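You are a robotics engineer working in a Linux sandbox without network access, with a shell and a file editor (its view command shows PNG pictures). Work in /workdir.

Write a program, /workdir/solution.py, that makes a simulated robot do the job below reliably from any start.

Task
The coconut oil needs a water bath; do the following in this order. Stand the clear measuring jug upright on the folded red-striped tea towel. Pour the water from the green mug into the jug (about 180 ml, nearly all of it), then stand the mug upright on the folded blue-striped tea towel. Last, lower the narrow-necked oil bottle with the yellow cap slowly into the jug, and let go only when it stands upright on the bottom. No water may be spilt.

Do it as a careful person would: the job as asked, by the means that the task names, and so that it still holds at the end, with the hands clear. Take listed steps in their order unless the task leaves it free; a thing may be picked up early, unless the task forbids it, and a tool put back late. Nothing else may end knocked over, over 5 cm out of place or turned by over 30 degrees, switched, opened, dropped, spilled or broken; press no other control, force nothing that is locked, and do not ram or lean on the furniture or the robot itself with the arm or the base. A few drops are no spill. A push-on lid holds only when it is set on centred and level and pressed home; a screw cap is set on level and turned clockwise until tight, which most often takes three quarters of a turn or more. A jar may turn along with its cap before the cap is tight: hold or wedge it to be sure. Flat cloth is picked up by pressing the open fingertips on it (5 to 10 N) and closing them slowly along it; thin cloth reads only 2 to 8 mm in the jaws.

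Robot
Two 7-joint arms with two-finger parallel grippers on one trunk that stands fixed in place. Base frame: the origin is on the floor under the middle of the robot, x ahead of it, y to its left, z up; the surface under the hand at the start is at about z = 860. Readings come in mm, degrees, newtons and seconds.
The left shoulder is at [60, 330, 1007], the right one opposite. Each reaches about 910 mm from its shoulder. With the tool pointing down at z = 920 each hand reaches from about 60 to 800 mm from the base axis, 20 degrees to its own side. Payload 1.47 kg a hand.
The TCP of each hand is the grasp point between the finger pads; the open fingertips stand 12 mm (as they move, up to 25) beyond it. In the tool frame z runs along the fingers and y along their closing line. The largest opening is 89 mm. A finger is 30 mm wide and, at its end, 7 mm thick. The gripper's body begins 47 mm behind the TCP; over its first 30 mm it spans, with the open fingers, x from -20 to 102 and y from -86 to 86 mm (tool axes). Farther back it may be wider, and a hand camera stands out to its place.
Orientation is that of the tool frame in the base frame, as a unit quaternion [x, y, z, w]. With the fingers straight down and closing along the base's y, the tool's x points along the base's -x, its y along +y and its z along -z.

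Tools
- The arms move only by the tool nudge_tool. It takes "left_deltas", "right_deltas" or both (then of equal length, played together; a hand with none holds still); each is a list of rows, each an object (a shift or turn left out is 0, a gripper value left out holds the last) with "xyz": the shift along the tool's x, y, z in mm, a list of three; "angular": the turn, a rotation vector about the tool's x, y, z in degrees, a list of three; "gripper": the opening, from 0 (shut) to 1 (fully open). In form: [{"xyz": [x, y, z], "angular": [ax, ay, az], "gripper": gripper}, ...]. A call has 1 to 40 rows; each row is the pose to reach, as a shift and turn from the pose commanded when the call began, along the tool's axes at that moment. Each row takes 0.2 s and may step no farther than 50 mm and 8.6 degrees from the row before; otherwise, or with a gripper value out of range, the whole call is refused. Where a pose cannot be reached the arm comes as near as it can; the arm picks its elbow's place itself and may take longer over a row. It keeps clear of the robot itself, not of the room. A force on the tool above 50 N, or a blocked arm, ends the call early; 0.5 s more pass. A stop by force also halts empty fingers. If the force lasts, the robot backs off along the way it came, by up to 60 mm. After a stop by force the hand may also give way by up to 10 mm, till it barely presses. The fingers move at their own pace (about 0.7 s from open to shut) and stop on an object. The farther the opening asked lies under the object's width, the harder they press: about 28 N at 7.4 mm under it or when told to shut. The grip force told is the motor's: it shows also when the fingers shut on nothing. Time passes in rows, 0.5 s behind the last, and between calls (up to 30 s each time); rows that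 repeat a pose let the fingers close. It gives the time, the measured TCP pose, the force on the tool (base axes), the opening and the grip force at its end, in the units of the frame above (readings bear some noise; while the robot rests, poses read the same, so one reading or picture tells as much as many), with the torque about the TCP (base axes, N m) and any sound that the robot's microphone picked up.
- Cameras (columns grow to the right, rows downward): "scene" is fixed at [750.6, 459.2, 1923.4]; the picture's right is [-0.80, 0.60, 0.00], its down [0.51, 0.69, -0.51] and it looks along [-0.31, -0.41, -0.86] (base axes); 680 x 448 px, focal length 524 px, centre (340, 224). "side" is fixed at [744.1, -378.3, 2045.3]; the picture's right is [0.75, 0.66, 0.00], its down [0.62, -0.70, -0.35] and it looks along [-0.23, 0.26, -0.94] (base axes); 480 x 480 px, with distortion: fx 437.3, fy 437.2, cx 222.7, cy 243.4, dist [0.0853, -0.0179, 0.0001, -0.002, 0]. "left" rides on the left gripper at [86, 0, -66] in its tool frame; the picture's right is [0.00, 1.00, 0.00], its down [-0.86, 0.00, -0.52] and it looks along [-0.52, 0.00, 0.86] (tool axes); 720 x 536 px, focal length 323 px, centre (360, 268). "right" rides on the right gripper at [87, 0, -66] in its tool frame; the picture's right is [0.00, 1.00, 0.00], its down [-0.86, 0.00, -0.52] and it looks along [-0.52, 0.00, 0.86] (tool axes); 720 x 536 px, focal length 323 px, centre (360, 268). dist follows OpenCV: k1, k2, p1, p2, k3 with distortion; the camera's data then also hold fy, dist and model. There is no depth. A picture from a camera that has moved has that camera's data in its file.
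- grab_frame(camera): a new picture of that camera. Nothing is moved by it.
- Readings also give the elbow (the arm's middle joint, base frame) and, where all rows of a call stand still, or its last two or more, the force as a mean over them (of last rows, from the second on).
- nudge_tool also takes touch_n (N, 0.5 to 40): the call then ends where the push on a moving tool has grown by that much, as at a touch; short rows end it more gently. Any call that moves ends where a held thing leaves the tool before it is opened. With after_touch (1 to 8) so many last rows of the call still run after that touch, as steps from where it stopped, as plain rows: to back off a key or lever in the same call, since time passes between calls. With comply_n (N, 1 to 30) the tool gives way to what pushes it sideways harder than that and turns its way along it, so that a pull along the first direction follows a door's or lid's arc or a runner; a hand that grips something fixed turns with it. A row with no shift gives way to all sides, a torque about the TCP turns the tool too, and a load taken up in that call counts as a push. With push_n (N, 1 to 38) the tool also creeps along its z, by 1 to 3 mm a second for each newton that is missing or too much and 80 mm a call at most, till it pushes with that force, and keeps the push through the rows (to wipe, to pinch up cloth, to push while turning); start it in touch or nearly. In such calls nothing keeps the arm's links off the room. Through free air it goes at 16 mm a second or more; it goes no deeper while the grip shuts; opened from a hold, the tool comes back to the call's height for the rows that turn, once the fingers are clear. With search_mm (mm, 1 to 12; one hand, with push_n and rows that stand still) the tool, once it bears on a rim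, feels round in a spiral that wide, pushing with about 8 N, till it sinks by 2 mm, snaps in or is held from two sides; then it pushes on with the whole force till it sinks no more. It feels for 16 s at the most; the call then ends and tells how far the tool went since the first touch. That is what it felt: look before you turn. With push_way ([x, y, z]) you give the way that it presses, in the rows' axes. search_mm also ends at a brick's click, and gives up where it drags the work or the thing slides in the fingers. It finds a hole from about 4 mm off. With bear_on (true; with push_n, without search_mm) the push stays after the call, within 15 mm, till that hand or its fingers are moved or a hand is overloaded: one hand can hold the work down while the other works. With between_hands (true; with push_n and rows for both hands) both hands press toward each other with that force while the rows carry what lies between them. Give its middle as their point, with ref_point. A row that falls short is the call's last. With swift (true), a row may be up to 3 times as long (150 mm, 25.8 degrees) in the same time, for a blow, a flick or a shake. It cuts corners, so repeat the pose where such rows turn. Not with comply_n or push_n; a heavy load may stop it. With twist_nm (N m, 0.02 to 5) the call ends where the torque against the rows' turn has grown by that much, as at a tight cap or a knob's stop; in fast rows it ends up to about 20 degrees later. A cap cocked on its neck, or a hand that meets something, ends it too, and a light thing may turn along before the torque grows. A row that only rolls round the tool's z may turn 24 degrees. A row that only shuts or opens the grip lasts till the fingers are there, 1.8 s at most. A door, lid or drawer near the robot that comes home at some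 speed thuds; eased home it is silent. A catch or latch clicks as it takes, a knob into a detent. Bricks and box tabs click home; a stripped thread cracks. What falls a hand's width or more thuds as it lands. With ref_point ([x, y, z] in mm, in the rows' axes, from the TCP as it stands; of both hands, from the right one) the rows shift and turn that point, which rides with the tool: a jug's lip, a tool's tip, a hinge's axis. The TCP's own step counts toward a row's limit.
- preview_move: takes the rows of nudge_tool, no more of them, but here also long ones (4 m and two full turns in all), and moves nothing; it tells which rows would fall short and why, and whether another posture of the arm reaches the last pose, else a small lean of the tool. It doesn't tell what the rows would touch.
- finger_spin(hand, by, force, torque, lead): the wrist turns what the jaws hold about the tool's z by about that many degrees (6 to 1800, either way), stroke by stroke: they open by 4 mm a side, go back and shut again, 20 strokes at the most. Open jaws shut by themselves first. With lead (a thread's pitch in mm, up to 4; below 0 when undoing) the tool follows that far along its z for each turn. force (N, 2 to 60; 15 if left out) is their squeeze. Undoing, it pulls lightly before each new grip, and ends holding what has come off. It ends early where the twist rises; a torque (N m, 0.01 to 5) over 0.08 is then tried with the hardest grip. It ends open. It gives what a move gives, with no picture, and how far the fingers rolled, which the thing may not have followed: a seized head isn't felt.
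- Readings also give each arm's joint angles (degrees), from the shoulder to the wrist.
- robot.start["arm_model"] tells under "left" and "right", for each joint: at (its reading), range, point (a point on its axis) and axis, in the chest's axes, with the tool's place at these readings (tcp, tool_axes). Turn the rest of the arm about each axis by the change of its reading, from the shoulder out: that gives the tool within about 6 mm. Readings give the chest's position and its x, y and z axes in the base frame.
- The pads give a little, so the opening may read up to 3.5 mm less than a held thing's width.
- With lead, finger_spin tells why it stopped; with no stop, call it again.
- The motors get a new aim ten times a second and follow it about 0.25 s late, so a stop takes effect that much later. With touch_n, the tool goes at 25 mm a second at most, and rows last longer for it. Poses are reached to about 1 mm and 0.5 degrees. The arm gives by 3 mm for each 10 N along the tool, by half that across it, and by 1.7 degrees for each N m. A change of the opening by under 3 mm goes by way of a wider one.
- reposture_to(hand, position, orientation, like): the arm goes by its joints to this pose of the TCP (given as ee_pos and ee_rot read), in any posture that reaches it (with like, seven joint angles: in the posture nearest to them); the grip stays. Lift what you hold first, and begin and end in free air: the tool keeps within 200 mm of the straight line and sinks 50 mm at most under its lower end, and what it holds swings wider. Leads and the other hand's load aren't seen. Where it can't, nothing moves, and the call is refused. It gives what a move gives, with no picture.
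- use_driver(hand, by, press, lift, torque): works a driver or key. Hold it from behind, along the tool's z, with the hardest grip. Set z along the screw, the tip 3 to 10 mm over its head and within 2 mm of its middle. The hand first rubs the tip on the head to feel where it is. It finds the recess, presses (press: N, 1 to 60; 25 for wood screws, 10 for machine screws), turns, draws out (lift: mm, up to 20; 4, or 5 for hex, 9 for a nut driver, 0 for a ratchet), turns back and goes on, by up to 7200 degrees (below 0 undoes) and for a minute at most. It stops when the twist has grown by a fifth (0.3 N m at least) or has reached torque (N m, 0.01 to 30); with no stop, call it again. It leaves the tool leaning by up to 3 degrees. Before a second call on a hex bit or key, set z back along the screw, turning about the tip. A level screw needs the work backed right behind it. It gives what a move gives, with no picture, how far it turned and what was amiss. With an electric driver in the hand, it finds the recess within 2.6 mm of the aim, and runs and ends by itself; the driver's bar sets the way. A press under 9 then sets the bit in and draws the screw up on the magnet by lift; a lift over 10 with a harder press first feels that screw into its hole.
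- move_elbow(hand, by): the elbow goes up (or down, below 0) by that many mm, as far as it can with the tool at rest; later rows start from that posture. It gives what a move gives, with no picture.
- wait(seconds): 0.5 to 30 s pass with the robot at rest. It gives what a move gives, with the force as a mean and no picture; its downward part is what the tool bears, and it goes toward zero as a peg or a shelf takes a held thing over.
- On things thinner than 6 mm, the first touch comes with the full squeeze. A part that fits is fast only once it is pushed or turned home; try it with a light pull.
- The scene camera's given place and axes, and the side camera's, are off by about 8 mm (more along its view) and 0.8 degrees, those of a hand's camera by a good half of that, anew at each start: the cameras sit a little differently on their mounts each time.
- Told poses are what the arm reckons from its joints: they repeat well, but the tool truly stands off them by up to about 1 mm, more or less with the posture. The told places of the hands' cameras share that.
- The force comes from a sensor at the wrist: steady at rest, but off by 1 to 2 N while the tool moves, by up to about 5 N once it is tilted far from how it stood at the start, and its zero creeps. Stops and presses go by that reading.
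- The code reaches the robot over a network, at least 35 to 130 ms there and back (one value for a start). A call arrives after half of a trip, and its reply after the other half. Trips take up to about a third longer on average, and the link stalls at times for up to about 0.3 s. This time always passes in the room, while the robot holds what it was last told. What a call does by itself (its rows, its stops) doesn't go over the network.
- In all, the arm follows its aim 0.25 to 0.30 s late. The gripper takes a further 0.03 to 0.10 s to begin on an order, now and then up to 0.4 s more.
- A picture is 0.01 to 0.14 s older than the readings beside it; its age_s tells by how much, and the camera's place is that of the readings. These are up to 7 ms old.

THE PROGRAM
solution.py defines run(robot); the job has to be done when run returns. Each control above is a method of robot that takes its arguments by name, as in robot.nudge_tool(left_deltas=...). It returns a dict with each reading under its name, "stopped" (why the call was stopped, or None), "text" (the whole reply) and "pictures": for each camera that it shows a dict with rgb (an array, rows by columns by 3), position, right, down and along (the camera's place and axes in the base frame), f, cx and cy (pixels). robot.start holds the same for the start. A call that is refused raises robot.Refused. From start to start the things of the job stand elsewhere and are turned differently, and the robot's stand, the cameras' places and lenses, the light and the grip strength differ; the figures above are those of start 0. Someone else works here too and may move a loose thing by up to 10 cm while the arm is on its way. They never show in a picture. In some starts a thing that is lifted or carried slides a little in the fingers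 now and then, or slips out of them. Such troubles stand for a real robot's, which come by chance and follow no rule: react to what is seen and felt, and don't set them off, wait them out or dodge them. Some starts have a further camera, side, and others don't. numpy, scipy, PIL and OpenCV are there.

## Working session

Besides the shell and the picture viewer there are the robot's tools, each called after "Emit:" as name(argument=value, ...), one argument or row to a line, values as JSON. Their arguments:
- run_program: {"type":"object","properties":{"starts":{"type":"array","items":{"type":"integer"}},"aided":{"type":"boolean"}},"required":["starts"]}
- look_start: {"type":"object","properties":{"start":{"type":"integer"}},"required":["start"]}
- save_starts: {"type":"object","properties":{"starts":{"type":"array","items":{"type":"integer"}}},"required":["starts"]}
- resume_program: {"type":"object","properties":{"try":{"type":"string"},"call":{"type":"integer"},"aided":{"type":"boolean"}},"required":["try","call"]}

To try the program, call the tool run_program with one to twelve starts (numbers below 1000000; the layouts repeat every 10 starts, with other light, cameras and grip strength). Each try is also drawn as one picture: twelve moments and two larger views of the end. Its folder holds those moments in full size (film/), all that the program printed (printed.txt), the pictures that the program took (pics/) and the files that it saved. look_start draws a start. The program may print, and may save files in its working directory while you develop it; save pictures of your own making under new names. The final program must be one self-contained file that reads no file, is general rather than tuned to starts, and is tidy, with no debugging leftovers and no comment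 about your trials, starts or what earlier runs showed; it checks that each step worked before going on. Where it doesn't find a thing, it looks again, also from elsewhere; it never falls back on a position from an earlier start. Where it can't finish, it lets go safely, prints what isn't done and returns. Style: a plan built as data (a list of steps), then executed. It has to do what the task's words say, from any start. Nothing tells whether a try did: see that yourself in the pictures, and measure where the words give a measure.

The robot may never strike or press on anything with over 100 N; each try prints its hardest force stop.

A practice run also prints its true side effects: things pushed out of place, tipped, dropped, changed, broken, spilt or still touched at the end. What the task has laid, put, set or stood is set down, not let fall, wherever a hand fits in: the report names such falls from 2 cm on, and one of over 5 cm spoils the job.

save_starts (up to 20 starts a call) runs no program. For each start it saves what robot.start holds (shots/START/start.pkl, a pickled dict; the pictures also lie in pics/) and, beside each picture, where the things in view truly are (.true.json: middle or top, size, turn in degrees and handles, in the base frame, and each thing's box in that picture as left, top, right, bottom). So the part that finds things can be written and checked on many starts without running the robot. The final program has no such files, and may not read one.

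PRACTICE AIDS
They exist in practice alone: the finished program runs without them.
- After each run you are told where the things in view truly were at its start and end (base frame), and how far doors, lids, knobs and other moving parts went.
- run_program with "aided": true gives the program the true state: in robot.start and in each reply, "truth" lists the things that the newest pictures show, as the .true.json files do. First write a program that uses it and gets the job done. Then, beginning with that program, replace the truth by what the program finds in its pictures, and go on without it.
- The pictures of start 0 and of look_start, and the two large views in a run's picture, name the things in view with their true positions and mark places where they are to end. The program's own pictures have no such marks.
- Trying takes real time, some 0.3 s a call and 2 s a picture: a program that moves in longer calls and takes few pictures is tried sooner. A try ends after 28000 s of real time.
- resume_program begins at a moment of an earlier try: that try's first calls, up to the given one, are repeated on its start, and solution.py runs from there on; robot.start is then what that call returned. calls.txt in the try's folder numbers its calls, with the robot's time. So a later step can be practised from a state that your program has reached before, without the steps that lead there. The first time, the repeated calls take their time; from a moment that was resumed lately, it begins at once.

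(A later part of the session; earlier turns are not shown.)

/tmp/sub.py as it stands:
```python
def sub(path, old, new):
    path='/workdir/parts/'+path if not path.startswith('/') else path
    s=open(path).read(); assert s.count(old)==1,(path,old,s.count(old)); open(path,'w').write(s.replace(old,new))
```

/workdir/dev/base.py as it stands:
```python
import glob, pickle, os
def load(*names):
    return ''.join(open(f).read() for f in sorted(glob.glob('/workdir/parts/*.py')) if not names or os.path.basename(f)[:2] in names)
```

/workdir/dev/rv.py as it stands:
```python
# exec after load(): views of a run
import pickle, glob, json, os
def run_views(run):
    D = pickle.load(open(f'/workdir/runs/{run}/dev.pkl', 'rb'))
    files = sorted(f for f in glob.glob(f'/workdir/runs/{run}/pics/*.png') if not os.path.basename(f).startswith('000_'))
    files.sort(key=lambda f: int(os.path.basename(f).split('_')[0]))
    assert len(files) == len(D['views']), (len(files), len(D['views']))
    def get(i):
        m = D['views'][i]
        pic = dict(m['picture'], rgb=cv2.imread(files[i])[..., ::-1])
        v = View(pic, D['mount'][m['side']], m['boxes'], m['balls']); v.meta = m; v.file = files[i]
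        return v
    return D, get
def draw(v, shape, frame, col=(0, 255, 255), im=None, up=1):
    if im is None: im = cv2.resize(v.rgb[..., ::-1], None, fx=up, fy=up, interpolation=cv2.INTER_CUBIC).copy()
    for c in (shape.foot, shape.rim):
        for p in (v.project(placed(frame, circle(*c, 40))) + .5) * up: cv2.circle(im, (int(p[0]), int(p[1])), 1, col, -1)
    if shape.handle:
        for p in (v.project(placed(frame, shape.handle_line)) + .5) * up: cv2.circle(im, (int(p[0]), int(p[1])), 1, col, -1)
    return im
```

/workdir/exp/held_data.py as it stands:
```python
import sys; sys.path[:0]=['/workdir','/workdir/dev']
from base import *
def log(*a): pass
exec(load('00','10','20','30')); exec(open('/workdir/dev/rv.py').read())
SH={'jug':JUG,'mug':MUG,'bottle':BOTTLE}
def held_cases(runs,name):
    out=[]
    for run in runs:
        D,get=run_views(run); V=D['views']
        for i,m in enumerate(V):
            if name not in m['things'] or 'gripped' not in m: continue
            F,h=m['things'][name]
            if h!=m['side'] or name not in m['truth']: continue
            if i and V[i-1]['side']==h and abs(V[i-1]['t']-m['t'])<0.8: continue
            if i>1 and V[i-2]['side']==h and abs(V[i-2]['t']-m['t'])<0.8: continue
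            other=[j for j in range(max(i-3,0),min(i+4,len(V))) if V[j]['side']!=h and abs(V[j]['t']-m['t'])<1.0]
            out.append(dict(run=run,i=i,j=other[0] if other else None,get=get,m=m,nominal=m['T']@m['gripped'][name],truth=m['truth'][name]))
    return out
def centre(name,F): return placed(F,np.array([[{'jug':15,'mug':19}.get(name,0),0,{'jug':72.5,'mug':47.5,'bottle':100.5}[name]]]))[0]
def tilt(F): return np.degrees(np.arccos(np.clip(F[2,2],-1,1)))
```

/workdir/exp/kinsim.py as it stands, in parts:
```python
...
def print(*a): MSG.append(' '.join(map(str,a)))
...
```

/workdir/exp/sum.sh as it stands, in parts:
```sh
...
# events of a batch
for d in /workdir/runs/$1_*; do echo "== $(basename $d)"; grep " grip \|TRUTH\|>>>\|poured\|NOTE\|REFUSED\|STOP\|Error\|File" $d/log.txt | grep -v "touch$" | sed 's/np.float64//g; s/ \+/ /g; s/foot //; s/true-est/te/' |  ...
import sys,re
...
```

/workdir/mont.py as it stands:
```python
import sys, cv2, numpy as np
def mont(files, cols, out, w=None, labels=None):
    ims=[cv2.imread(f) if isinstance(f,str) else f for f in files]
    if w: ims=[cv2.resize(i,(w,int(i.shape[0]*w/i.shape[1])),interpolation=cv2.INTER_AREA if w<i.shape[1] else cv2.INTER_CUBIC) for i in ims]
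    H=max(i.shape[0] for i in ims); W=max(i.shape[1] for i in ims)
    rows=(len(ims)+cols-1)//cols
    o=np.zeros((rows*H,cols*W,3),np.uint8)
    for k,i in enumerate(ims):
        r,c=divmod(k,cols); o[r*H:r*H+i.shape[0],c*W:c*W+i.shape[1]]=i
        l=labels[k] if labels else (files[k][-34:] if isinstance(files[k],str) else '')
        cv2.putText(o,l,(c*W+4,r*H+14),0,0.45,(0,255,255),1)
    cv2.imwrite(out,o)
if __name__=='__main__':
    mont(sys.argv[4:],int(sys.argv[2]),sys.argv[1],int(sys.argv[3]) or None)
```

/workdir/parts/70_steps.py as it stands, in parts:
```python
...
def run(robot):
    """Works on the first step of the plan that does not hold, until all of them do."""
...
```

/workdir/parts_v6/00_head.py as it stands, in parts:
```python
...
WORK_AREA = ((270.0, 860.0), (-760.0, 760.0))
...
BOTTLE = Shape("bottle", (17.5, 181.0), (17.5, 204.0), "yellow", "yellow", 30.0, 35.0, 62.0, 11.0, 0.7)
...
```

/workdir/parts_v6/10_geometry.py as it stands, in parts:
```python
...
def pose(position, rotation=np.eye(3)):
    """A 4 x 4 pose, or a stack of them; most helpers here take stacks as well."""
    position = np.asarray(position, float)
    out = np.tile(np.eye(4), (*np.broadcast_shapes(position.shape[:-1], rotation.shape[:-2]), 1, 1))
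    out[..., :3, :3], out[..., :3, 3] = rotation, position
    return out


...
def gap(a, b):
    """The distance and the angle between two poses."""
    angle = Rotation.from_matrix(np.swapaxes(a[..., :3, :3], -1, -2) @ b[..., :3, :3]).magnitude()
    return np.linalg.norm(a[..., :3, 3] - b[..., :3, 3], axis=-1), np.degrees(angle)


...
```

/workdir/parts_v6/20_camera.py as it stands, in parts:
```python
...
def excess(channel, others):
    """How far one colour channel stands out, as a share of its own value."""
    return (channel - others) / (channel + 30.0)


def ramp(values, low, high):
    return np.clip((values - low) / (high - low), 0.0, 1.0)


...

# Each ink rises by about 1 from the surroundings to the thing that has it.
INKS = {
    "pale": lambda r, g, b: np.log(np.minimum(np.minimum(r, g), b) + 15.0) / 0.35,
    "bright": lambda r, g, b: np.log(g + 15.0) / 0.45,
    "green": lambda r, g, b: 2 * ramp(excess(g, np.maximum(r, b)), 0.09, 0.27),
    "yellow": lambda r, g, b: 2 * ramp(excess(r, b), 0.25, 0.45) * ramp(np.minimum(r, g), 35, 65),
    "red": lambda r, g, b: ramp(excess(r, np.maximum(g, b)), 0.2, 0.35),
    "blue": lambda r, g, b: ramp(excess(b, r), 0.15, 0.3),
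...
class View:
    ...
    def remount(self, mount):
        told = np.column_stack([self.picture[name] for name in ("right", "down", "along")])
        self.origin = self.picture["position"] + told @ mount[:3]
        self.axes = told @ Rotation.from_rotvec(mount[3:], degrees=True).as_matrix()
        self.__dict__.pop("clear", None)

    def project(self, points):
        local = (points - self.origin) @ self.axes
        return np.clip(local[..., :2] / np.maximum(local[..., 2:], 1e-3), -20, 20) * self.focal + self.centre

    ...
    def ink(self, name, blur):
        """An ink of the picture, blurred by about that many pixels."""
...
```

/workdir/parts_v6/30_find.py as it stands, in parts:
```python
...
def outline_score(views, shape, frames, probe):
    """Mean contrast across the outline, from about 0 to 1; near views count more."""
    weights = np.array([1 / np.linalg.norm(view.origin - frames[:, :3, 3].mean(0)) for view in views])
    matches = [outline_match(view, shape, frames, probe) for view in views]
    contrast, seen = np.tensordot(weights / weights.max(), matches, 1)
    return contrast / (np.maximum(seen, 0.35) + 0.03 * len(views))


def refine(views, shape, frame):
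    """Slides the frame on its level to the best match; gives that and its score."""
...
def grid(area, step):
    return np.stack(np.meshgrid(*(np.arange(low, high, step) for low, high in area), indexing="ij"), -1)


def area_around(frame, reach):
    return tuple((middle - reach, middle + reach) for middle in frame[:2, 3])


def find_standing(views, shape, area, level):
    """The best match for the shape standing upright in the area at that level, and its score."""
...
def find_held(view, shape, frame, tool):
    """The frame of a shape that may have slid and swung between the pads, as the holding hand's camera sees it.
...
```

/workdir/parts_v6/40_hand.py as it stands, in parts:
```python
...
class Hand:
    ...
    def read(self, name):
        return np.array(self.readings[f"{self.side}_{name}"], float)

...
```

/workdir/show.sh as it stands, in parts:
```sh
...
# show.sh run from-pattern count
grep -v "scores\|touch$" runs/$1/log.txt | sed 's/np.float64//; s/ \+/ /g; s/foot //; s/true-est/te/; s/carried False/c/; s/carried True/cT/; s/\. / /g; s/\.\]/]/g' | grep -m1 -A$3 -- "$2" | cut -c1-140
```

```bash
cd /workdir; head -60 runs/028_start216/log.txt | cut -c1-140; echo; for d in runs/028_*; do echo $(basename $d) $(grep -m3 " spot " $d/log.txt | awk '{print $5, $NF}' | tr '\n' ' ') $(grep -m2 " towel " $d/log.txt | awk '{print $5, $NF}' | tr '\n' ' ') ; done; P=runs/028_start216/pics; ls $P | grep png | head -24 | tr '\n' ' '; sed -n 1,40p exp/puddle.py
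```

```text
[0s #0 v0] STEP find the things 
[38s #23 v8] mount [-0.1  3.5  0.7 -0.2 -0.2 -0.2] 2233 
[65s #40 v16] mount [-0.4  0.7  3.5  0.2 -0.5 -0. ] 1832 
[65s #40 v16] towel red [ 430. -171.  877.] yaw 24 0.80 
[65s #40 v16] towel blue [502. 366. 877.] yaw 0 0.80 
[65s #40 v16] spot jug [498.1  74.7 860. ] yaw 0 0.73 
[65s #40 v16] scores 0.74 0.09 
[65s #40 v16] handle jug [498.1  74.7 860. ] yaw 159 
[65s #40 v16] spot mug [ 377.5 -491.   860. ] yaw 0 0.65 
[65s #40 v16] scores 0.08 0.03 
[65s #40 v16] handle mug [ 377.5 -491.   860. ] yaw 54 
[65s #40 v16] spot bottle [ 732.5 -100.1  860. ] yaw 0 0.44 
>>> find the things: the bottle was not found
[65s #40 v16] STEP find the things 
[103s #63 v24] mount [-0.8  3.3  0.6 -0.2 -0.2 -0.1] 2343 
[128s #80 v32] mount [-0.5  0.3  3.5  0.1 -0.5 -0. ] 1905 
[128s #80 v32] towel red [ 430. -171.  877.] yaw 24 0.79 
[128s #80 v32] towel blue [502. 366. 877.] yaw 0 0.81 
[128s #80 v32] spot jug [498.5  73.9 860. ] yaw 0 0.73 
[128s #80 v32] scores 0.77 0.07 
[128s #80 v32] handle jug [498.5  73.9 860. ] yaw 159 
[128s #80 v32] spot mug [ 377.7 -490.4  860. ] yaw 0 0.62 
[128s #80 v32] scores 0.25 0.02 
[128s #80 v32] handle mug [ 377.7 -490.4  860. ] yaw 56 
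[128s #80 v32] spot bottle [ 383.1 -189.7  877. ] yaw 0 0.42 
>>> find the things: the bottle was not found
[128s #80 v32] STEP find the things 
[167s #103 v40] mount [-0.3  3.7  0.9 -0.2 -0.2 -0.1] 2084 
[193s #120 v48] mount [-0.5  1.   3.7  0.2 -0.5 -0. ] 1870 
[193s #120 v48] towel red [ 430. -171.  877.] yaw 24 0.79 
[193s #120 v48] towel blue [499. 366. 877.] yaw 0 0.79 
[193s #120 v48] spot jug [497.5  74.9 860. ] yaw 0 0.72 
[193s #120 v48] scores 0.57 0.07 
[193s #120 v48] handle jug [497.5  74.9 860. ] yaw 160 
[193s #120 v48] spot mug [ 377.7 -490.3  860. ] yaw 0 0.67 
[193s #120 v48] scores 0.03 0.03 
[193s #120 v48] handle mug [ 377.7 -490.3  860. ] yaw 20 
[193s #120 v48] spot bottle [730.8 -99.  860. ] yaw 0 0.46 
>>> find the things: the bottle was not found
[193s #120 v48] STEP find the things 
[232s #143 v56] mount [-0.1  3.1  0.8 -0.2 -0.2 -0.1] 2155 
[257s #160 v64] mount [-0.9  0.9  3.4  0.1 -0.4 -0. ] 1867 
[257s #160 v64] towel red [ 430. -171.  877.] yaw 24 0.80 
[257s #160 v64] towel blue [502. 366. 877.] yaw 0 0.79 
[257s #160 v64] spot jug [497.7  74.7 860. ] yaw 0 0.73 
[257s #160 v64] scores 0.73 0.09 
[257s #160 v64] handle jug [497.7  74.7 860. ] yaw 159 
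[257s #160 v64] spot mug [ 377.2 -490.8  860. ] yaw 0 0.65 
[257s #160 v64] scores 0.06 0.02 
[257s #160 v64] handle mug [ 377.2 -490.8  860. ] yaw 56 
[257s #160 v64] spot bottle [ 732.3 -100.   860. ] yaw 0 0.36 
>>> find the things: the bottle was not found
[257s #160 v64] STEP find the things 
[296s #183 v72] mount [-0.4  3.8  0.9 -0.2 -0.2 -0.1] 2410 
[320s #200 v80] mount [-0.8  1.2  3.5  0.2 -0.4 -0. ] 1850 
[320s #200 v80] towel red [ 430. -171.  877.] yaw 24 0.79 
[320s #200 v80] towel blue [502. 366. 877.] yaw 0 0.81 
[320s #200 v80] spot jug [498.1  73.9 860. ] yaw 0 0.73 
[320s #200 v80] scores 0.77 0.07 
[320s #200 v80] handle jug [498.1  73.9 860. ] yaw 159 

028_start207 jug 0.71 mug 0.73 bottle 0.62 red 0.81 blue 0.75
028_start210 jug 0.70 mug 0.74 bottle 0.71 red 0.80 blue 0.78
028_start211 jug 0.75 mug 0.67 bottle 0.71 red 0.78 blue 0.77
028_start212 jug 0.80 mug 0.69 bottle 0.66 red 0.81 blue 0.80
028_start213 jug 0.69 mug 0.71 bottle 0.64 red 0.79 blue 0.71
028_start214 jug 0.69 mug 0.66 bottle 0.66 red 0.77 blue 0.68
028_start215 jug 0.71 mug 0.74 bottle 0.66 red 0.78 blue 0.76
028_start216 jug 0.73 mug 0.65 bottle 0.44 red 0.80 blue 0.80
028_start218 jug 0.64 mug 0.69 bottle 0.69 red 0.81 blue 0.78
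028_start219 jug 0.73 mug 0.70 bottle 0.71 red 0.80 blue 0.76
000_left.png 000_right.png 000_scene.png 000_side.png 011_left.png 013_left.png 015_left.png 018_left.png 020_left.png 023_left.png 025_left.png 027_left.png 032_right.png 034_right.png 036_right.png 039_right.png 041_right.png 044_right.png 046_right.png 049_right.png 060_left.png 063_left.png 065_left.png 067_left.png exec(open('/workdir/exp/held_data.py').read())
def plan_view(v,c,way,u=(-260,120),w=(-110,110),k=2.0,z=860):
    U,W=np.meshgrid(np.arange(*u,1/k),np.arange(w[1],w[0],-1/k))
    P=np.r_[c[:2],z]+U[...,None]*heading(way)+W[...,None]*heading(way+90.)
    px=v.project(P); im=cv2.remap((255*(v.rgb[...,::-1]/255.)**.7).astype('u1'),px[...,0].astype('f4'),px[...,1].astype('f4'),cv2.INTER_CUBIC)
    for a in range(-250,120,50): cv2.circle(im,(int((a-u[0])*k),int((w[1]-0)*k)),2,(0,255,255) if a else (0,0,255),-1)
    return im
if __name__=='__main__':
    ims=[]
    for run,way,idx in (('013_start3',120.,(59,63)),('013_start1',100.,(69,73))):
        D,get=run_views(run)
        ims.append(np.hstack([plan_view(get(i),D['views'][i]['truth']['jug'][0],way) for i in idx]))
    cv2.imwrite('/workdir/viz/a.png',np.vstack(ims))
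```

```bash
cd /workdir; cat exp/held_data.py | head -40; grep "spot bottle" runs/028_start216/log.txt | cut -c1-100; cat > exp/cap216.py <<'E'
exec(open('/workdir/exp/held_data.py').read())
D,get=run_views('028_start216')
F=pose((730.,-97.,860.))
rows=[[],[],[]]
for i in (0,1,4,5,8,9,12,13):
    v=get(i); c=v.project(np.array([730.,-97,1050])); 
    x,y=c.round().astype(int)
    ok=20<x<700 and 20<y<516
    def cr(im): 
        return cv2.resize(im[y-20:y+20,x-20:x+20],(160,160),interpolation=cv2.INTER_NEAREST) if ok else np.zeros((160,160,3),'u1')
    rows[0].append(cr(v.rgb[...,::-1])); rows[1].append(cr(np.dstack(v.colours[::-1]).clip(0,255).astype('u1')))
    rows[2].append(cr(np.dstack([(v.ink('yellow',0.5)*127).clip(0,255).astype('u1')]*3)))
    if ok: print(i, v.rgb[y,x], [round(float(k[y,x])) for k in v.colours], outline_score([v],BOTTLE,F[None],3.0))
cv2.imwrite('/workdir/viz/a.png',np.vstack([np.hstack(r) for r in rows]))
E
export OMP_NUM_THREADS=1; python3 exp/cap216.py; python3 mont.py viz/b.png 2 720 runs/028_start216/pics/023_left.png runs/028_start216/pics/044_right.png
```

```text
import sys; sys.path[:0]=['/workdir','/workdir/dev']
from base import *
def log(*a): pass
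exec(load('00','10','20','30')); exec(open('/workdir/dev/rv.py').read())
SH={'jug':JUG,'mug':MUG,'bottle':BOTTLE}
def held_cases(runs,name):
    out=[]
    for run in runs:
        D,get=run_views(run); V=D['views']
        for i,m in enumerate(V):
            if name not in m['things'] or 'gripped' not in m: continue
            F,h=m['things'][name]
            if h!=m['side'] or name not in m['truth']: continue
            if i and V[i-1]['side']==h and abs(V[i-1]['t']-m['t'])<0.8: continue
            if i>1 and V[i-2]['side']==h and abs(V[i-2]['t']-m['t'])<0.8: continue
            other=[j for j in range(max(i-3,0),min(i+4,len(V))) if V[j]['side']!=h and abs(V[j]['t']-m['t'])<1.0]
            out.append(dict(run=run,i=i,j=other[0] if other else None,get=get,m=m,nominal=m['T']@m['gripped'][name],truth=m['truth'][name]))
    return out
def centre(name,F): return placed(F,np.array([[{'jug':15,'mug':19}.get(name,0),0,{'jug':72.5,'mug':47.5,'bottle':100.5}[name]]]))[0]
def tilt(F): return np.degrees(np.arccos(np.clip(F[2,2],-1,1)))
[65s #40 v16] spot bottle [ 732.5 -100.1  860. ] yaw 0 0.44 
[128s #80 v32] spot bottle [ 383.1 -189.7  877. ] yaw 0 0.42 
[193s #120 v48] spot bottle [730.8 -99.  860. ] yaw 0 0.46 
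[257s #160 v64] spot bottle [ 732.3 -100.   860. ] yaw 0 0.36 
[320s #200 v80] spot bottle [732.  -98.9 860. ] yaw 0 0.43 
[384s #240 v96] spot bottle [731.1 -99.1 860. ] yaw 0 0.49 
[417s #257 v98] spot bottle [733.5 -97.3 860. ] yaw 0 0.66 
[443s #275 v103] spot bottle [732.9 -96.2 860. ] yaw 0 0.69 
[500s #307 v111] spot bottle [ 730.9 -100.1  860. ] yaw 0 0.68 
[533s #325 v116] spot bottle [730.9 -99.2 860. ] yaw 0 0.66 
[628s #375 v129] spot bottle [731.  -99.1 860. ] yaw 0 0.74 
[654s #392 v134] spot bottle [733.8 -96.3 860. ] yaw 0 0.70 
[711s #424 v142] spot bottle [ 732.6 -101.1  860. ] yaw 0 0.51 
[711s #424 v142] spot bottle [ 732.5 -101.   860. ] yaw 0 0.51 
[721s #430 v143] spot bottle [730.9 -98.1 860. ] yaw 0 0.84 
[724s #433 v144] spot bottle [731.  -97.7 860. ] yaw 0 0.85 
[770s #460 v154] spot bottle [ 432.9 -172.8  881. ] yaw 0 0.66 
[791s #474 v156] spot bottle [ 431.7 -172.7  881. ] yaw 0 0.36 
1 [253 255 231] [259, 255, 219] [0.43091255]
5 [255 255 222] [269, 255, 209] [0.6347862]
9 [254 235 139] [245, 235, 139] [0.30057318]
13 [253 253 171] [247, 253, 169] [0.26707676]
```

View /workdir/viz/a.png

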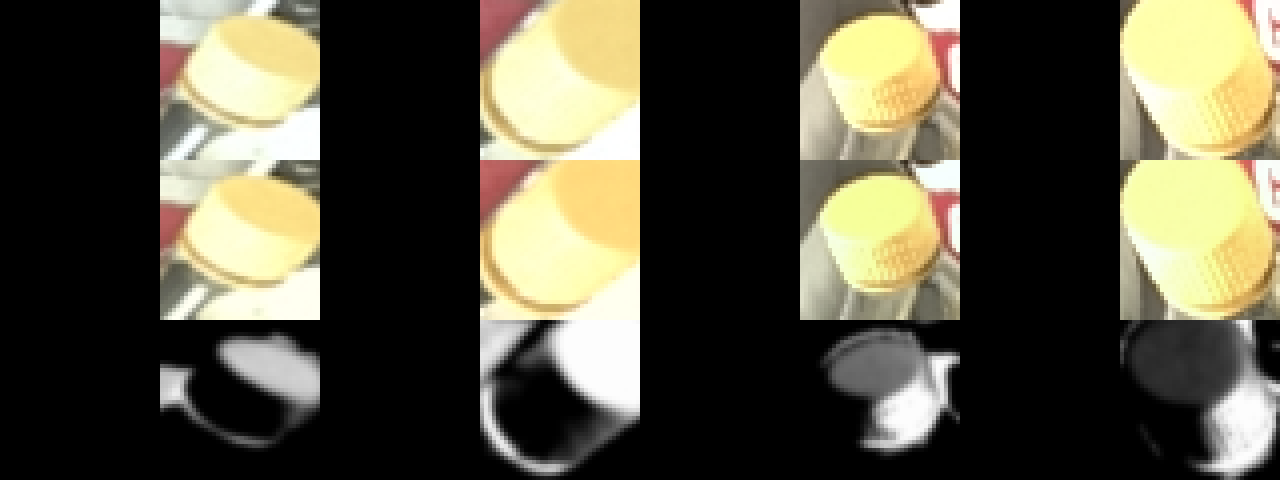

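View /workdir/viz/b.png

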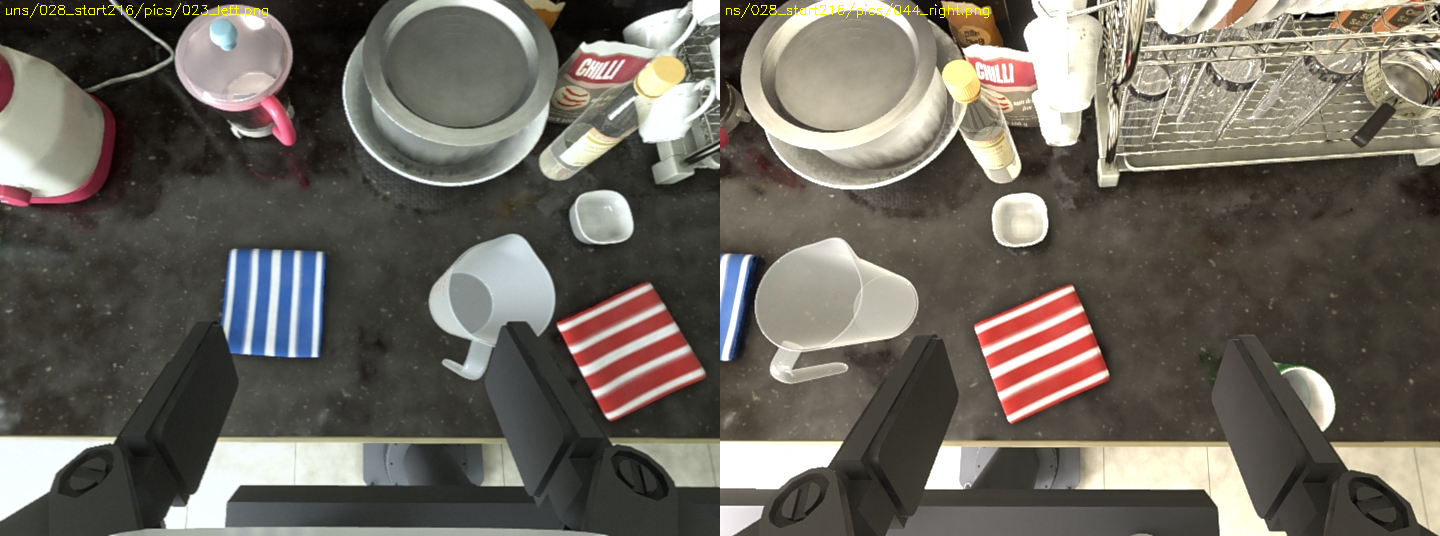

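```bash
cd /workdir; nproc; cat dev/rv.py; cat > exp/ink_eval.py <<'E'
exec(open('/workdir/exp/held_data.py').read())
import glob,os,multiprocessing as mp
BOT={0:(730,-147),1:(659,-60),2:(730,-97),3:(730,-97),4:(564,-25),5:(730,-97),6:(730,-97),7:(730,-147),8:(730,-97),9:(602,40)}
def mk(lo,hi,lo2,hi2,red,c0=215,c1=245):
    def f(r,g,b):
        clip=ramp(g,c0,c1)
        l,h=lo+(lo2-lo)*clip,hi+(hi2-hi)*clip
        out=2*ramp(excess(r,b),l,h)*ramp(np.minimum(r,g),35,65)
        return out*ramp(g/(r+1),*red) if red else out
    return f
CAND={'old':INKS['yellow'],'nored':mk(.25,.45,.25,.45,(.5,.65)),'a':mk(.25,.45,.16,.30,(.5,.65)),'b':mk(.25,.45,.12,.26,(.5,.65)),'c':mk(.25,.45,.18,.28,(.5,.65),190,240),'d':mk(.27,.42,.16,.26,(.55,.68),190,245)}
def one(run):
    D,get=run_views(run); V=[get(i) for i in (0,1,4,5,8,9,12,13)]
    for v,i in zip(V,(0,1,4,5,8,9,12,13)): v.remount(D['mount'][D['views'][i]['side']])
    P=np.array(BOT[int(run.split('start')[1])%10]); res=[]
    spots=grid(WORK_AREA,6.0).reshape(-1,2); spots=spots[np.linalg.norm(spots-P,axis=1)>45]
    for k,f in CAND.items():
        INKS['yellow']=f
        for v in V: v.inks={}
        F,s=find_standing(V,BOTTLE,area_around(pose((*P,860.)),12),860.)
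        frames=pose(np.column_stack([spots,np.full(len(spots),860.)])); sc=np.empty(len(frames))
        for b in range(10): sc[b::10]=outline_score(V,BOTTLE,frames[b::10],7.0)
        fs=0
        for _ in range(3):
            b=sc.argmax(); G,t=refine(V,BOTTLE,frames[b]); sc[np.linalg.norm(spots-spots[b],axis=1)<30]=-1
            if np.linalg.norm(G[:2,3]-P)>30: fs=max(fs,t)
        res.append((s,fs,np.linalg.norm(F[:2,3]-P)))
    return run,res
if __name__=='__main__':
    runs=sorted({p.split('start')[1]:os.path.basename(p) for p in sorted(glob.glob('/workdir/runs/0[12]*')) if os.path.basename(p)[:3] in ('018','019','021','023','026','028') and os.path.exists(p+'/dev.pkl')}.values())
    with mp.Pool(int(sys.argv[1])) as p: R=p.map(one,runs)
    A=np.array([r for _,r in R]); print(len(R))
    for j,k in enumerate(CAND): print(k,'true min/5th/med',np.sort(A[:,j,0])[[0,1,2,len(A)//2]].round(2),'false max',np.sort(A[:,j,1])[::-1][[0,1,2,len(A)//2]].round(2),'err',np.sort(A[:,j,2])[[-1,-2,len(A)//2]].round(1),'margin',(A[:,j,0]-A[:,j,1]).min().round(2))
    for i in np.argsort(A[:,0,0])[:5]: print(R[i][0],A[i,:,0].round(2),A[i,:,1].round(2))
E
export OMP_NUM_THREADS=1; time python3 exp/ink_eval.py $(nproc)
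```

```text
2
# exec after load(): views of a run
import pickle, glob, json, os
def run_views(run):
    D = pickle.load(open(f'/workdir/runs/{run}/dev.pkl', 'rb'))
    files = sorted(f for f in glob.glob(f'/workdir/runs/{run}/pics/*.png') if not os.path.basename(f).startswith('000_'))
    files.sort(key=lambda f: int(os.path.basename(f).split('_')[0]))
    assert len(files) == len(D['views']), (len(files), len(D['views']))
    def get(i):
        m = D['views'][i]
        pic = dict(m['picture'], rgb=cv2.imread(files[i])[..., ::-1])
        v = View(pic, D['mount'][m['side']], m['boxes'], m['balls']); v.meta = m; v.file = files[i]
        return v
    return D, get
def draw(v, shape, frame, col=(0, 255, 255), im=None, up=1):
    if im is None: im = cv2.resize(v.rgb[..., ::-1], None, fx=up, fy=up, interpolation=cv2.INTER_CUBIC).copy()
    for c in (shape.foot, shape.rim):
        for p in (v.project(placed(frame, circle(*c, 40))) + .5) * up: cv2.circle(im, (int(p[0]), int(p[1])), 1, col, -1)
    if shape.handle:
        for p in (v.project(placed(frame, shape.handle_line)) + .5) * up: cv2.circle(im, (int(p[0]), int(p[1])), 1, col, -1)
    return im
32
old true min/5th/med [0.44 0.55 0.55 0.67] false max [0.3  0.3  0.29 0.26] err [4.1 3.2 1.4] margin 0.15
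nored true min/5th/med [0.51 0.59 0.6  0.7 ] false max [0.29 0.29 0.29 0.26] err [2.8 2.5 1.4] margin 0.22
a true min/5th/med [0.64 0.7  0.7  0.75] false max [0.29 0.29 0.29 0.26] err [2.5 2.4 1.3] margin 0.37
b true min/5th/med [0.65 0.7  0.72 0.75] false max [0.3  0.29 0.29 0.26] err [2.7 2.1 1.2] margin 0.38
c true min/5th/med [0.67 0.71 0.72 0.76] false max [0.29 0.29 0.29 0.26] err [2.5 2.1 1.2] margin 0.39
d true min/5th/med [0.69 0.73 0.74 0.77] false max [0.29 0.29 0.28 0.25] err [2.4 2.1 1.2] margin 0.41
028_start216 [0.44 0.51 0.7  0.73 0.71 0.73] [0.29 0.29 0.29 0.3  0.29 0.29]
026_start46 [0.55 0.59 0.64 0.65 0.67 0.69] [0.27 0.27 0.27 0.27 0.27 0.27]
021_start27 [0.55 0.6  0.71 0.74 0.72 0.74] [0.24 0.27 0.27 0.27 0.27 0.27]
018_start13 [0.61 0.66 0.73 0.75 0.76 0.77] [0.28 0.28 0.28 0.28 0.28 0.27]
028_start207 [0.62 0.69 0.74 0.75 0.75 0.76] [0.24 0.25 0.25 0.25 0.25 0.25]
real	5m36.179s
user	5m57.637s
sys	0m12.232s
```

```bash
cd /workdir; cat > exp/ink_held.py <<'E'
exec(open('/workdir/exp/ink_eval.py').read().split("def one")[0])
CAND={k:CAND[k] for k in ('old','d')}
runs=sorted(os.path.basename(p) for p in glob.glob('/workdir/runs/02[368]_*'))
H=[];S=[]
for run in runs:
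    D,get=run_views(run); V=D['views']
    held=[i for i,m in enumerate(V) if 'bottle' in m['things'] and m['things']['bottle'][1]==m['side']]
    if not held: continue
    for i in (held[0],held[len(held)//2],held[-1]):
        m=V[i]; r=[]
        for k,f in CAND.items():
            INKS['yellow']=f; v=get(i); N=m['T']@m['gripped']['bottle']
            F,s=find_held(v,BOTTLE,N,m['T']); r+= [s,gap(F,N)[0]]
        H.append(r)
    # the two looks before the grasp, the look after the release, the last look
    for tag,idx,F in (('hover',[held[0]-2],V[held[0]-1]['things']['bottle'][0]),('grasp',[held[0]-1],V[held[0]-1]['things']['bottle'][0]),('in',[len(V)-4,len(V)-3],V[-1]['things']['bottle'][0]),('end',[len(V)-2,len(V)-1],V[-1]['things']['bottle'][0])):
        r=[]
        for k,f in CAND.items():
            INKS['yellow']=f; G,s=find_standing([get(i) for i in idx],BOTTLE,area_around(F,135),F[2,3]); r+=[s,gap(pose(G[:3,3]),pose(F[:3,3]))[0]]
        S.append((tag,r))
H=np.array(H); np.set_printoptions(precision=2,suppress=True)
print('held',len(H),'min',H.min(0),'med',np.median(H,0),'max',H.max(0))
for t in ('hover','grasp','in','end'):
    A=np.array([r for g,r in S if g==t]); print(t,'min',A.min(0),'med',np.median(A,0),'max',A.max(0))
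E
export OMP_NUM_THREADS=1; time python3 exp/ink_held.py
```

```text
held 63 min [0.7  0.49 0.8  0.31] med [0.84 1.88 0.87 2.13] max [0.89 6.81 0.92 6.72]
hover min [0.82 0.   0.82 0.  ] med [0.84 0.14 0.84 0.22] max [0.86 0.32 0.86 0.64]
grasp min [0.83 0.   0.81 0.05] med [0.85 0.32 0.85 0.36] max [0.86 0.54 0.86 1.  ]
in min [0.66 0.   0.7  0.  ] med [0.77 0.14 0.79 0.36] max [0.81 0.28 0.81 1.  ]
end min [0.36 0.25 0.77 0.25] med [0.77 1.08 0.79 1.08] max [0.78 2.72 0.8  2.34]
real	0m23.533s
user	0m23.089s
sys	0m0.336s
```

```bash
cd /workdir; for s in 211 219 212; do echo == $s; grep "grip \|>>>\|poured\|carried True 0" runs/028_start$s/log.txt | sed 's/np.float64//g' | cut -c1-120 | grep -B2 -A1 ">>>\|poured" | head -24; done; grep -h poured runs/028_*/log.txt | sed 's/np.float64//g' | cut -c1-70; ls shots | wc -l
```

```text
== 211
[191s #111 v34] grip mug foot [ 422. -516.  892.] tilt 1 0.95 ((15.025349108240313), (0.426113479818317)) 
[202s #119 v35] grip mug foot [ 423. -516.  860.] tilt 0 0.96 ((15.089134890296952), (0.327901354020333)) 
>>> pour the mug's water into the jug: the mug slid in the fingers
[258s #154 v44] grip mug foot [ 422. -515.  906.] tilt 0 0.98 ((1.463676324167954), (0.17227836995555815)) 
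--
[281s #169 v51] grip mug foot [ 476. -280. 1063.] tilt 30 0.97 ((9.083367086040306), (1.4948636217787652)) 
[287s #174 v53] grip mug foot [ 476. -277. 1127.] tilt 108 0.97 ((8.959863226157827), (2.0296250390972403)) 
[297s #177 v53] poured [(191.64118246687053)] 107.97 
[297s #178 v54] grip mug foot [ 465. -237. 1072.] tilt 4 0.96 ((11.688454692815823), (4.486662787813184)) 
--
[461s #277 v81] grip bottle foot [ 460. -184. 1057.] tilt 0 0.87 ((1.495682447108666), (4.85669976016941e-15)) 
[478s #285 v82] grip bottle foot [ 461. -185.  879.] tilt 0 0.89 ((2.1661041875360434), (3.798212934034373e-15)) 
>>> All is done.
>>> real 1256 cpu 33 MB 390
== 219
>>> stand the jug on the red towel: the jug has been moved
[149s #89 v25] grip jug foot [491. 219. 904.] tilt 0 0.63 ((1.9999999999999232), (3.9681611356675177e-16)) 
--
[228s #136 v38] grip mug foot [ 480. -406.  889.] tilt 0 0.93 ((18.223533274349574), (0.3580580649375965)) 
[238s #144 v39] grip mug foot [ 484. -407.  862.] tilt 0 0.92 ((18.221532576402453), (0.588886276684668)) 
>>> pour the mug's water into the jug: the mug slid in the fingers
[304s #189 v48] grip mug foot [ 482. -406.  907.] tilt 0 0.85 ((0.5289662316035416), (0.04713600082597242)) 
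[313s #194 v50] carried True 0.00 mug foot [ 488. -284.  906.] tilt 0 J [-9. 16.  6. 96. 16. 98. 30.] 
>>> pour the mug's water into the jug: the mug slipped out of the fingers
[357s #223 v59] grip mug foot [ 479. -276.  907.] tilt 2 0.87 ((0.6556113181129872), (2.321036390743353)) 
--
[376s #238 v66] grip mug foot [ 534.  -64. 1062.] tilt 29 0.92 ((0.9264486369294795), (1.9531368997587057)) 
[382s #243 v68] grip mug foot [ 527.  -54. 1119.] tilt 102 0.93 ((2.4878493621105044), (9.917191813544791)) 
[393s #246 v68] poured [(249.74515800203872)] 101.93 
[393s #247 v69] grip mug foot [ 486.  -69. 1076.] tilt 9 0.92 ((2.401891776977492), (6.883952639259197)) 
--
[553s #349 v96] grip bottle foot [ 444.  -96. 1058.] tilt 0 0.88 ((0.7050437584501618), (4.100375978266539e-15)) 
[572s #359 v97] grip bottle foot [444. -97. 878.] tilt 0 0.88 ((2.022008973741738), (6.9749857787243284e-15)) 
>>> All is done.
>>> real 1663 cpu 44 MB 386
== 212
>>> stand the jug on the red towel: the jug has been moved
[153s #91 v25] grip jug foot [382. 104. 907.] tilt 0 0.64 ((7.78360568894479e-14), (3.0536852107623457e-17)) 
--
[260s #156 v47] grip mug foot [ 440. -271. 1063.] tilt 29 0.94 ((1.995949696824216), (0.6427159987631692)) 
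[266s #161 v49] grip mug foot [ 441. -271. 1127.] tilt 108 0.95 ((2.4611732364066348), (0.7688196676272326)) 
[276s #164 v49] poured [(177.37003058103977)] 107.94 
[276s #165 v50] grip mug foot [ 433. -232. 1075.] tilt 0 0.92 ((1.1015475743752872), (0.5399305555555552)) 
--
[451s #267 v77] grip bottle foot [ 426. -178. 1056.] tilt 0 0.82 ((0.1219783119443018), (5.1709381473241995e-15)) 
[468s #275 v78] grip bottle foot [ 425. -179.  879.] tilt 0 0.80 ((1.4850313325928093), (1.2774029027472784e-14)) 
>>> All is done.
>>> real 1296 cpu 37 MB 385
[231s #145 v45] poured [(186.54434250764527)] 109.34 
[237s #134 v43] poured [(166.15698267074413)] 107.85 
[297s #177 v53] poured [(191.64118246687053)] 107.97 
[276s #164 v49] poured [(177.37003058103977)] 107.94 
[241s #141 v43] poured [(179.40876656472992)] 107.96 
[225s #137 v43] poured [(161.06014271151884)] 106.11 
[244s #139 v43] poured [(223.2415902140673)] 107.95 
[574s #346 v123] poured [(198.77675840978597)] 107.14 
[233s #140 v43] poured [(181.44750254842)] 106.09 
[393s #246 v68] poured [(249.74515800203872)] 101.93 
20
```

```bash
cd /workdir; python3 - <<'E'
exec(open('/tmp/sub.py').read())
sub('20_camera.py', '''# Each ink rises by about 1''', '''def yellow(r, g, b):
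    """Yellow but not red; it looks paler where strong light clips the red and the green."""
    clipped = ramp(g, 190, 245)
    depth = ramp(excess(r, b), 0.27 - 0.11 * clipped, 0.42 - 0.16 * clipped)
    return 2 * depth * ramp(np.minimum(r, g), 35, 65) * ramp(g / (r + 1), 0.55, 0.68)


# Each ink rises by about 1''')
sub('20_camera.py', '''    "yellow": lambda r, g, b: 2 * ramp(excess(r, b), 0.25, 0.45) * ramp(np.minimum(r, g), 35, 65),
''', '''    "yellow": yellow,
''')
E
./build.sh; df -h /workdir | tail -1
```

```text
1633 solution.py
/dev/vda        252G  7.0G   75G   9% /
```

Emit:
save_starts(
  starts=[300,301,302,303,304,305,306,307,308,309,310,311,312,313,314,315,316,317,318,319],
)

```text
shots/300: start.pkl, pics/000_scene.true.json, pics/000_right.true.json, pics/000_left.true.json, pics/000_side.true.json
shots/301: start.pkl, pics/000_scene.true.json, pics/000_right.true.json, pics/000_left.true.json, pics/000_side.true.json
shots/302: start.pkl, pics/000_scene.true.json, pics/000_right.true.json, pics/000_left.true.json, pics/000_side.true.json
shots/303: start.pkl, pics/000_scene.true.json, pics/000_right.true.json, pics/000_left.true.json, pics/000_side.true.json
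shots/304: start.pkl, pics/000_scene.true.json, pics/000_right.true.json, pics/000_left.true.json, pics/000_side.true.json
shots/305: start.pkl, pics/000_scene.true.json, pics/000_right.true.json, pics/000_left.true.json, pics/000_side.true.json
shots/306: start.pkl, pics/000_scene.true.json, pics/000_right.true.json, pics/000_left.true.json, pics/000_side.true.json
shots/307: start.pkl, pics/000_scene.true.json, pics/000_right.true.json, pics/000_left.true.json, pics/000_side.true.json
shots/308: start.pkl, pics/000_scene.true.json, pics/000_right.true.json, pics/000_left.true.json, pics/000_side.true.json
shots/309: start.pkl, pics/000_scene.true.json, pics/000_right.true.json, pics/000_left.true.json, pics/000_side.true.json
shots/310: start.pkl, pics/000_scene.true.json, pics/000_right.true.json, pics/000_left.true.json, pics/000_side.true.json
shots/311: start.pkl, pics/000_scene.true.json, pics/000_right.true.json, pics/000_left.true.json, pics/000_side.true.json
shots/312: start.pkl, pics/000_scene.true.json, pics/000_right.true.json, pics/000_left.true.json, pics/000_side.true.json
shots/313: start.pkl, pics/000_scene.true.json, pics/000_right.true.json, pics/000_left.true.json, pics/000_side.true.json
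shots/314: start.pkl, pics/000_scene.true.json, pics/000_right.true.json, pics/000_left.true.json, pics/000_side.true.json
shots/315: start.pkl, pics/000_scene.true.json, pics/000_right.true.json, pics/000_left.true.json, pics/000_side.true.json
shots/316: start.pkl, pics/000_scene.true.json, pics/000_right.true.json, pics/000_left.true.json, pics/000_side.true.json
shots/317: start.pkl, pics/000_scene.true.json, pics/000_right.true.json, pics/000_left.true.json, pics/000_side.true.json
shots/318: start.pkl, pics/000_scene.true.json, pics/000_right.true.json, pics/000_left.true.json, pics/000_side.true.json
shots/319: start.pkl, pics/000_scene.true.json, pics/000_right.true.json, pics/000_left.true.json, pics/000_side.true.json
```

Emit:
save_starts(
  starts=[320,321,322,323,324,325,326,327,328,329,330,331,332,333,334,335,336,337,338,339],
)

```text
shots/320: start.pkl, pics/000_scene.true.json, pics/000_right.true.json, pics/000_left.true.json, pics/000_side.true.json
shots/321: start.pkl, pics/000_scene.true.json, pics/000_right.true.json, pics/000_left.true.json, pics/000_side.true.json
shots/322: start.pkl, pics/000_scene.true.json, pics/000_right.true.json, pics/000_left.true.json, pics/000_side.true.json
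shots/323: start.pkl, pics/000_scene.true.json, pics/000_right.true.json, pics/000_left.true.json, pics/000_side.true.json
shots/324: start.pkl, pics/000_scene.true.json, pics/000_right.true.json, pics/000_left.true.json, pics/000_side.true.json
shots/325: start.pkl, pics/000_scene.true.json, pics/000_right.true.json, pics/000_left.true.json, pics/000_side.true.json
shots/326: start.pkl, pics/000_scene.true.json, pics/000_right.true.json, pics/000_left.true.json, pics/000_side.true.json
shots/327: start.pkl, pics/000_scene.true.json, pics/000_right.true.json, pics/000_left.true.json, pics/000_side.true.json
shots/328: start.pkl, pics/000_scene.true.json, pics/000_right.true.json, pics/000_left.true.json, pics/000_side.true.json
shots/329: start.pkl, pics/000_scene.true.json, pics/000_right.true.json, pics/000_left.true.json, pics/000_side.true.json
shots/330: start.pkl, pics/000_scene.true.json, pics/000_right.true.json, pics/000_left.true.json, pics/000_side.true.json
shots/331: start.pkl, pics/000_scene.true.json, pics/000_right.true.json, pics/000_left.true.json, pics/000_side.true.json
shots/332: start.pkl, pics/000_scene.true.json, pics/000_right.true.json, pics/000_left.true.json, pics/000_side.true.json
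shots/333: start.pkl, pics/000_scene.true.json, pics/000_right.true.json, pics/000_left.true.json, pics/000_side.true.json
shots/334: start.pkl, pics/000_scene.true.json, pics/000_right.true.json, pics/000_left.true.json, pics/000_side.true.json
shots/335: start.pkl, pics/000_scene.true.json, pics/000_right.true.json, pics/000_left.true.json, pics/000_side.true.json
shots/336: start.pkl, pics/000_scene.true.json, pics/000_right.true.json, pics/000_left.true.json, pics/000_side.true.json
shots/337: start.pkl, pics/000_scene.true.json, pics/000_right.true.json, pics/000_left.true.json, pics/000_side.true.json
shots/338: start.pkl, pics/000_scene.true.json, pics/000_right.true.json, pics/000_left.true.json, pics/000_side.true.json
shots/339: start.pkl, pics/000_scene.true.json, pics/000_right.true.json, pics/000_left.true.json, pics/000_side.true.json
```

Emit:
save_starts(
  starts=[340,341,342,343,344,345,346,347,348,349,350,351,352,353,354,355,356,357,358,359],
)

```text
shots/340: start.pkl, pics/000_scene.true.json, pics/000_right.true.json, pics/000_left.true.json, pics/000_side.true.json
shots/341: start.pkl, pics/000_scene.true.json, pics/000_right.true.json, pics/000_left.true.json, pics/000_side.true.json
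shots/342: start.pkl, pics/000_scene.true.json, pics/000_right.true.json, pics/000_left.true.json, pics/000_side.true.json
shots/343: start.pkl, pics/000_scene.true.json, pics/000_right.true.json, pics/000_left.true.json, pics/000_side.true.json
shots/344: start.pkl, pics/000_scene.true.json, pics/000_right.true.json, pics/000_left.true.json, pics/000_side.true.json
shots/345: start.pkl, pics/000_scene.true.json, pics/000_right.true.json, pics/000_left.true.json, pics/000_side.true.json
shots/346: start.pkl, pics/000_scene.true.json, pics/000_right.true.json, pics/000_left.true.json, pics/000_side.true.json
shots/347: start.pkl, pics/000_scene.true.json, pics/000_right.true.json, pics/000_left.true.json, pics/000_side.true.json
shots/348: start.pkl, pics/000_scene.true.json, pics/000_right.true.json, pics/000_left.true.json, pics/000_side.true.json
shots/349: start.pkl, pics/000_scene.true.json, pics/000_right.true.json, pics/000_left.true.json, pics/000_side.true.json
shots/350: start.pkl, pics/000_scene.true.json, pics/000_right.true.json, pics/000_left.true.json, pics/000_side.true.json
shots/351: start.pkl, pics/000_scene.true.json, pics/000_right.true.json, pics/000_left.true.json, pics/000_side.true.json
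shots/352: start.pkl, pics/000_scene.true.json, pics/000_right.true.json, pics/000_left.true.json, pics/000_side.true.json
shots/353: start.pkl, pics/000_scene.true.json, pics/000_right.true.json, pics/000_left.true.json, pics/000_side.true.json
shots/354: start.pkl, pics/000_scene.true.json, pics/000_right.true.json, pics/000_left.true.json, pics/000_side.true.json
shots/355: start.pkl, pics/000_scene.true.json, pics/000_right.true.json, pics/000_left.true.json, pics/000_side.true.json
shots/356: start.pkl, pics/000_scene.true.json, pics/000_right.true.json, pics/000_left.true.json, pics/000_side.true.json
shots/357: start.pkl, pics/000_scene.true.json, pics/000_right.true.json, pics/000_left.true.json, pics/000_side.true.json
shots/358: start.pkl, pics/000_scene.true.json, pics/000_right.true.json, pics/000_left.true.json, pics/000_side.true.json
shots/359: start.pkl, pics/000_scene.true.json, pics/000_right.true.json, pics/000_left.true.json, pics/000_side.true.json
```

Emit:
save_starts(
  starts=[360,361,362,363,364,365,366,367,368,369,370,371,372,373,374,375,376,377,378,379],
)

```text
shots/360: start.pkl, pics/000_scene.true.json, pics/000_right.true.json, pics/000_left.true.json, pics/000_side.true.json
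shots/361: start.pkl, pics/000_scene.true.json, pics/000_right.true.json, pics/000_left.true.json, pics/000_side.true.json
shots/362: start.pkl, pics/000_scene.true.json, pics/000_right.true.json, pics/000_left.true.json, pics/000_side.true.json
shots/363: start.pkl, pics/000_scene.true.json, pics/000_right.true.json, pics/000_left.true.json, pics/000_side.true.json
shots/364: start.pkl, pics/000_scene.true.json, pics/000_right.true.json, pics/000_left.true.json, pics/000_side.true.json
shots/365: start.pkl, pics/000_scene.true.json, pics/000_right.true.json, pics/000_left.true.json, pics/000_side.true.json
shots/366: start.pkl, pics/000_scene.true.json, pics/000_right.true.json, pics/000_left.true.json, pics/000_side.true.json
shots/367: start.pkl, pics/000_scene.true.json, pics/000_right.true.json, pics/000_left.true.json, pics/000_side.true.json
shots/368: start.pkl, pics/000_scene.true.json, pics/000_right.true.json, pics/000_left.true.json, pics/000_side.true.json
shots/369: start.pkl, pics/000_scene.true.json, pics/000_right.true.json, pics/000_left.true.json, pics/000_side.true.json
shots/370: start.pkl, pics/000_scene.true.json, pics/000_right.true.json, pics/000_left.true.json, pics/000_side.true.json
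shots/371: start.pkl, pics/000_scene.true.json, pics/000_right.true.json, pics/000_left.true.json, pics/000_side.true.json
shots/372: start.pkl, pics/000_scene.true.json, pics/000_right.true.json, pics/000_left.true.json, pics/000_side.true.json
shots/373: start.pkl, pics/000_scene.true.json, pics/000_right.true.json, pics/000_left.true.json, pics/000_side.true.json
shots/374: start.pkl, pics/000_scene.true.json, pics/000_right.true.json, pics/000_left.true.json, pics/000_side.true.json
shots/375: start.pkl, pics/000_scene.true.json, pics/000_right.true.json, pics/000_left.true.json, pics/000_side.true.json
shots/376: start.pkl, pics/000_scene.true.json, pics/000_right.true.json, pics/000_left.true.json, pics/000_side.true.json
shots/377: start.pkl, pics/000_scene.true.json, pics/000_right.true.json, pics/000_left.true.json, pics/000_side.true.json
shots/378: start.pkl, pics/000_scene.true.json, pics/000_right.true.json, pics/000_left.true.json, pics/000_side.true.json
shots/379: start.pkl, pics/000_scene.true.json, pics/000_right.true.json, pics/000_left.true.json, pics/000_side.true.json
```

```bash
cd /workdir; cat > exp/light.py <<'E'
import glob,cv2,numpy as np,os
def st(d):
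    r=[]
    for s in ('left','right'):
        im=cv2.imread(f'{d}/pics/000_{s}.png')[...,::-1].astype(float); g=im.mean(2)
        top=g[:330]; ok=(im.min(2)>20)&(im.max(2)<245)
        t=np.median(im[ok]/im[ok][:,1:2],0)
        f=g[430:530,100:200]
        r.append([np.percentile(top,25),np.percentile(top,75),(im[:330].max(2)>250).mean()*100,t[0],t[2],np.median(np.abs(cv2.Laplacian(g,-1))),np.percentile(np.abs(cv2.Laplacian(cv2.GaussianBlur(g,(0,0),.7),-1)),99)])
    return np.array(r)
S={int(os.path.basename(d)):st(d) for d in glob.glob('shots/3??')}
T={int(d.split('start')[1]):st(d) for d in glob.glob('runs/02[1-8]_*')}
names='p25 p75 clip r/g b/g noise sharp'.split()
np.set_printoptions(precision=2,suppress=True,linewidth=200)
for j,n in enumerate(names):
    t=np.array([v[:,j] for v in T.values()]); 
    lo=sorted(S,key=lambda k:S[k][:,j].min())[:3]; hi=sorted(S,key=lambda k:-S[k][:,j].max())[:3]
    print(f'{n:6s} tried {t.min():.2f}..{t.max():.2f} (216: {T[216][:,j]}) low',[(k,round(float(S[k][:,j].min()),2)) for k in lo],'high',[(k,round(float(S[k][:,j].max()),2)) for k in hi])
E
python3 exp/light.py
```

```text
[ WARN:0@23.279] global loadsave.cpp:275 findDecoder imread_('runs/024_start34/pics/000_left.png'): can't open/read file: check file path/integrity
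Traceback (most recent call last):
  File "/workdir/exp/light.py", line 12, in <module>
    T={int(d.split('start')[1]):st(d) for d in glob.glob('runs/02[1-8]_*')}
                                ~~^^^
  File "/workdir/exp/light.py", line 5, in st
    im=cv2.imread(f'{d}/pics/000_{s}.png')[...,::-1].astype(float); g=im.mean(2)
       ~~~~~~~~~~~~~~~~~~~~~~~~~~~~~~~~~~~^^^^^^^^^^
TypeError: 'NoneType' object is not subscriptable
```

```bash
cd /workdir; sed -i "s#glob.glob('runs/02\[1-8\]_\*')#glob.glob('runs/02[135678]_*')#" exp/light.py; python3 exp/light.py
```

```text
p25    tried 32.00..65.67 (216: [54.67 55.67]) low [(300, 33.33), (338, 35.0), (336, 35.0)] high [(316, 62.67), (301, 58.67), (333, 58.0)]
p75    tried 100.33..187.00 (216: [149.67 165.  ]) low [(300, 101.67), (336, 105.0), (338, 110.33)] high [(316, 175.67), (378, 170.0), (346, 167.0)]
clip   tried 0.00..16.04 (216: [ 9.58 11.24]) low [(354, 0.0), (369, 0.0), (365, 0.0)] high [(316, 14.4), (378, 13.26), (344, 12.83)]
r/g    tried 0.97..1.15 (216: [0.99 1.07]) low [(351, 0.62), (323, 0.96), (322, 0.96)] high [(318, 1.17), (350, 1.14), (319, 1.12)]
b/g    tried 0.80..0.93 (216: [0.91 0.86]) low [(303, 0.78), (319, 0.79), (318, 0.79)] high [(351, 1.13), (322, 0.92), (327, 0.91)]
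noise  tried 2.00..6.67 (216: [2.33 2.33]) low [(312, 1.67), (354, 2.0), (330, 2.0)] high [(303, 7.0), (302, 6.67), (343, 6.67)]
sharp  tried 20.41..79.16 (216: [38.3  49.38]) low [(361, 20.0), (369, 20.42), (329, 22.09)] high [(363, 79.96), (369, 69.35), (302, 69.27)]
```

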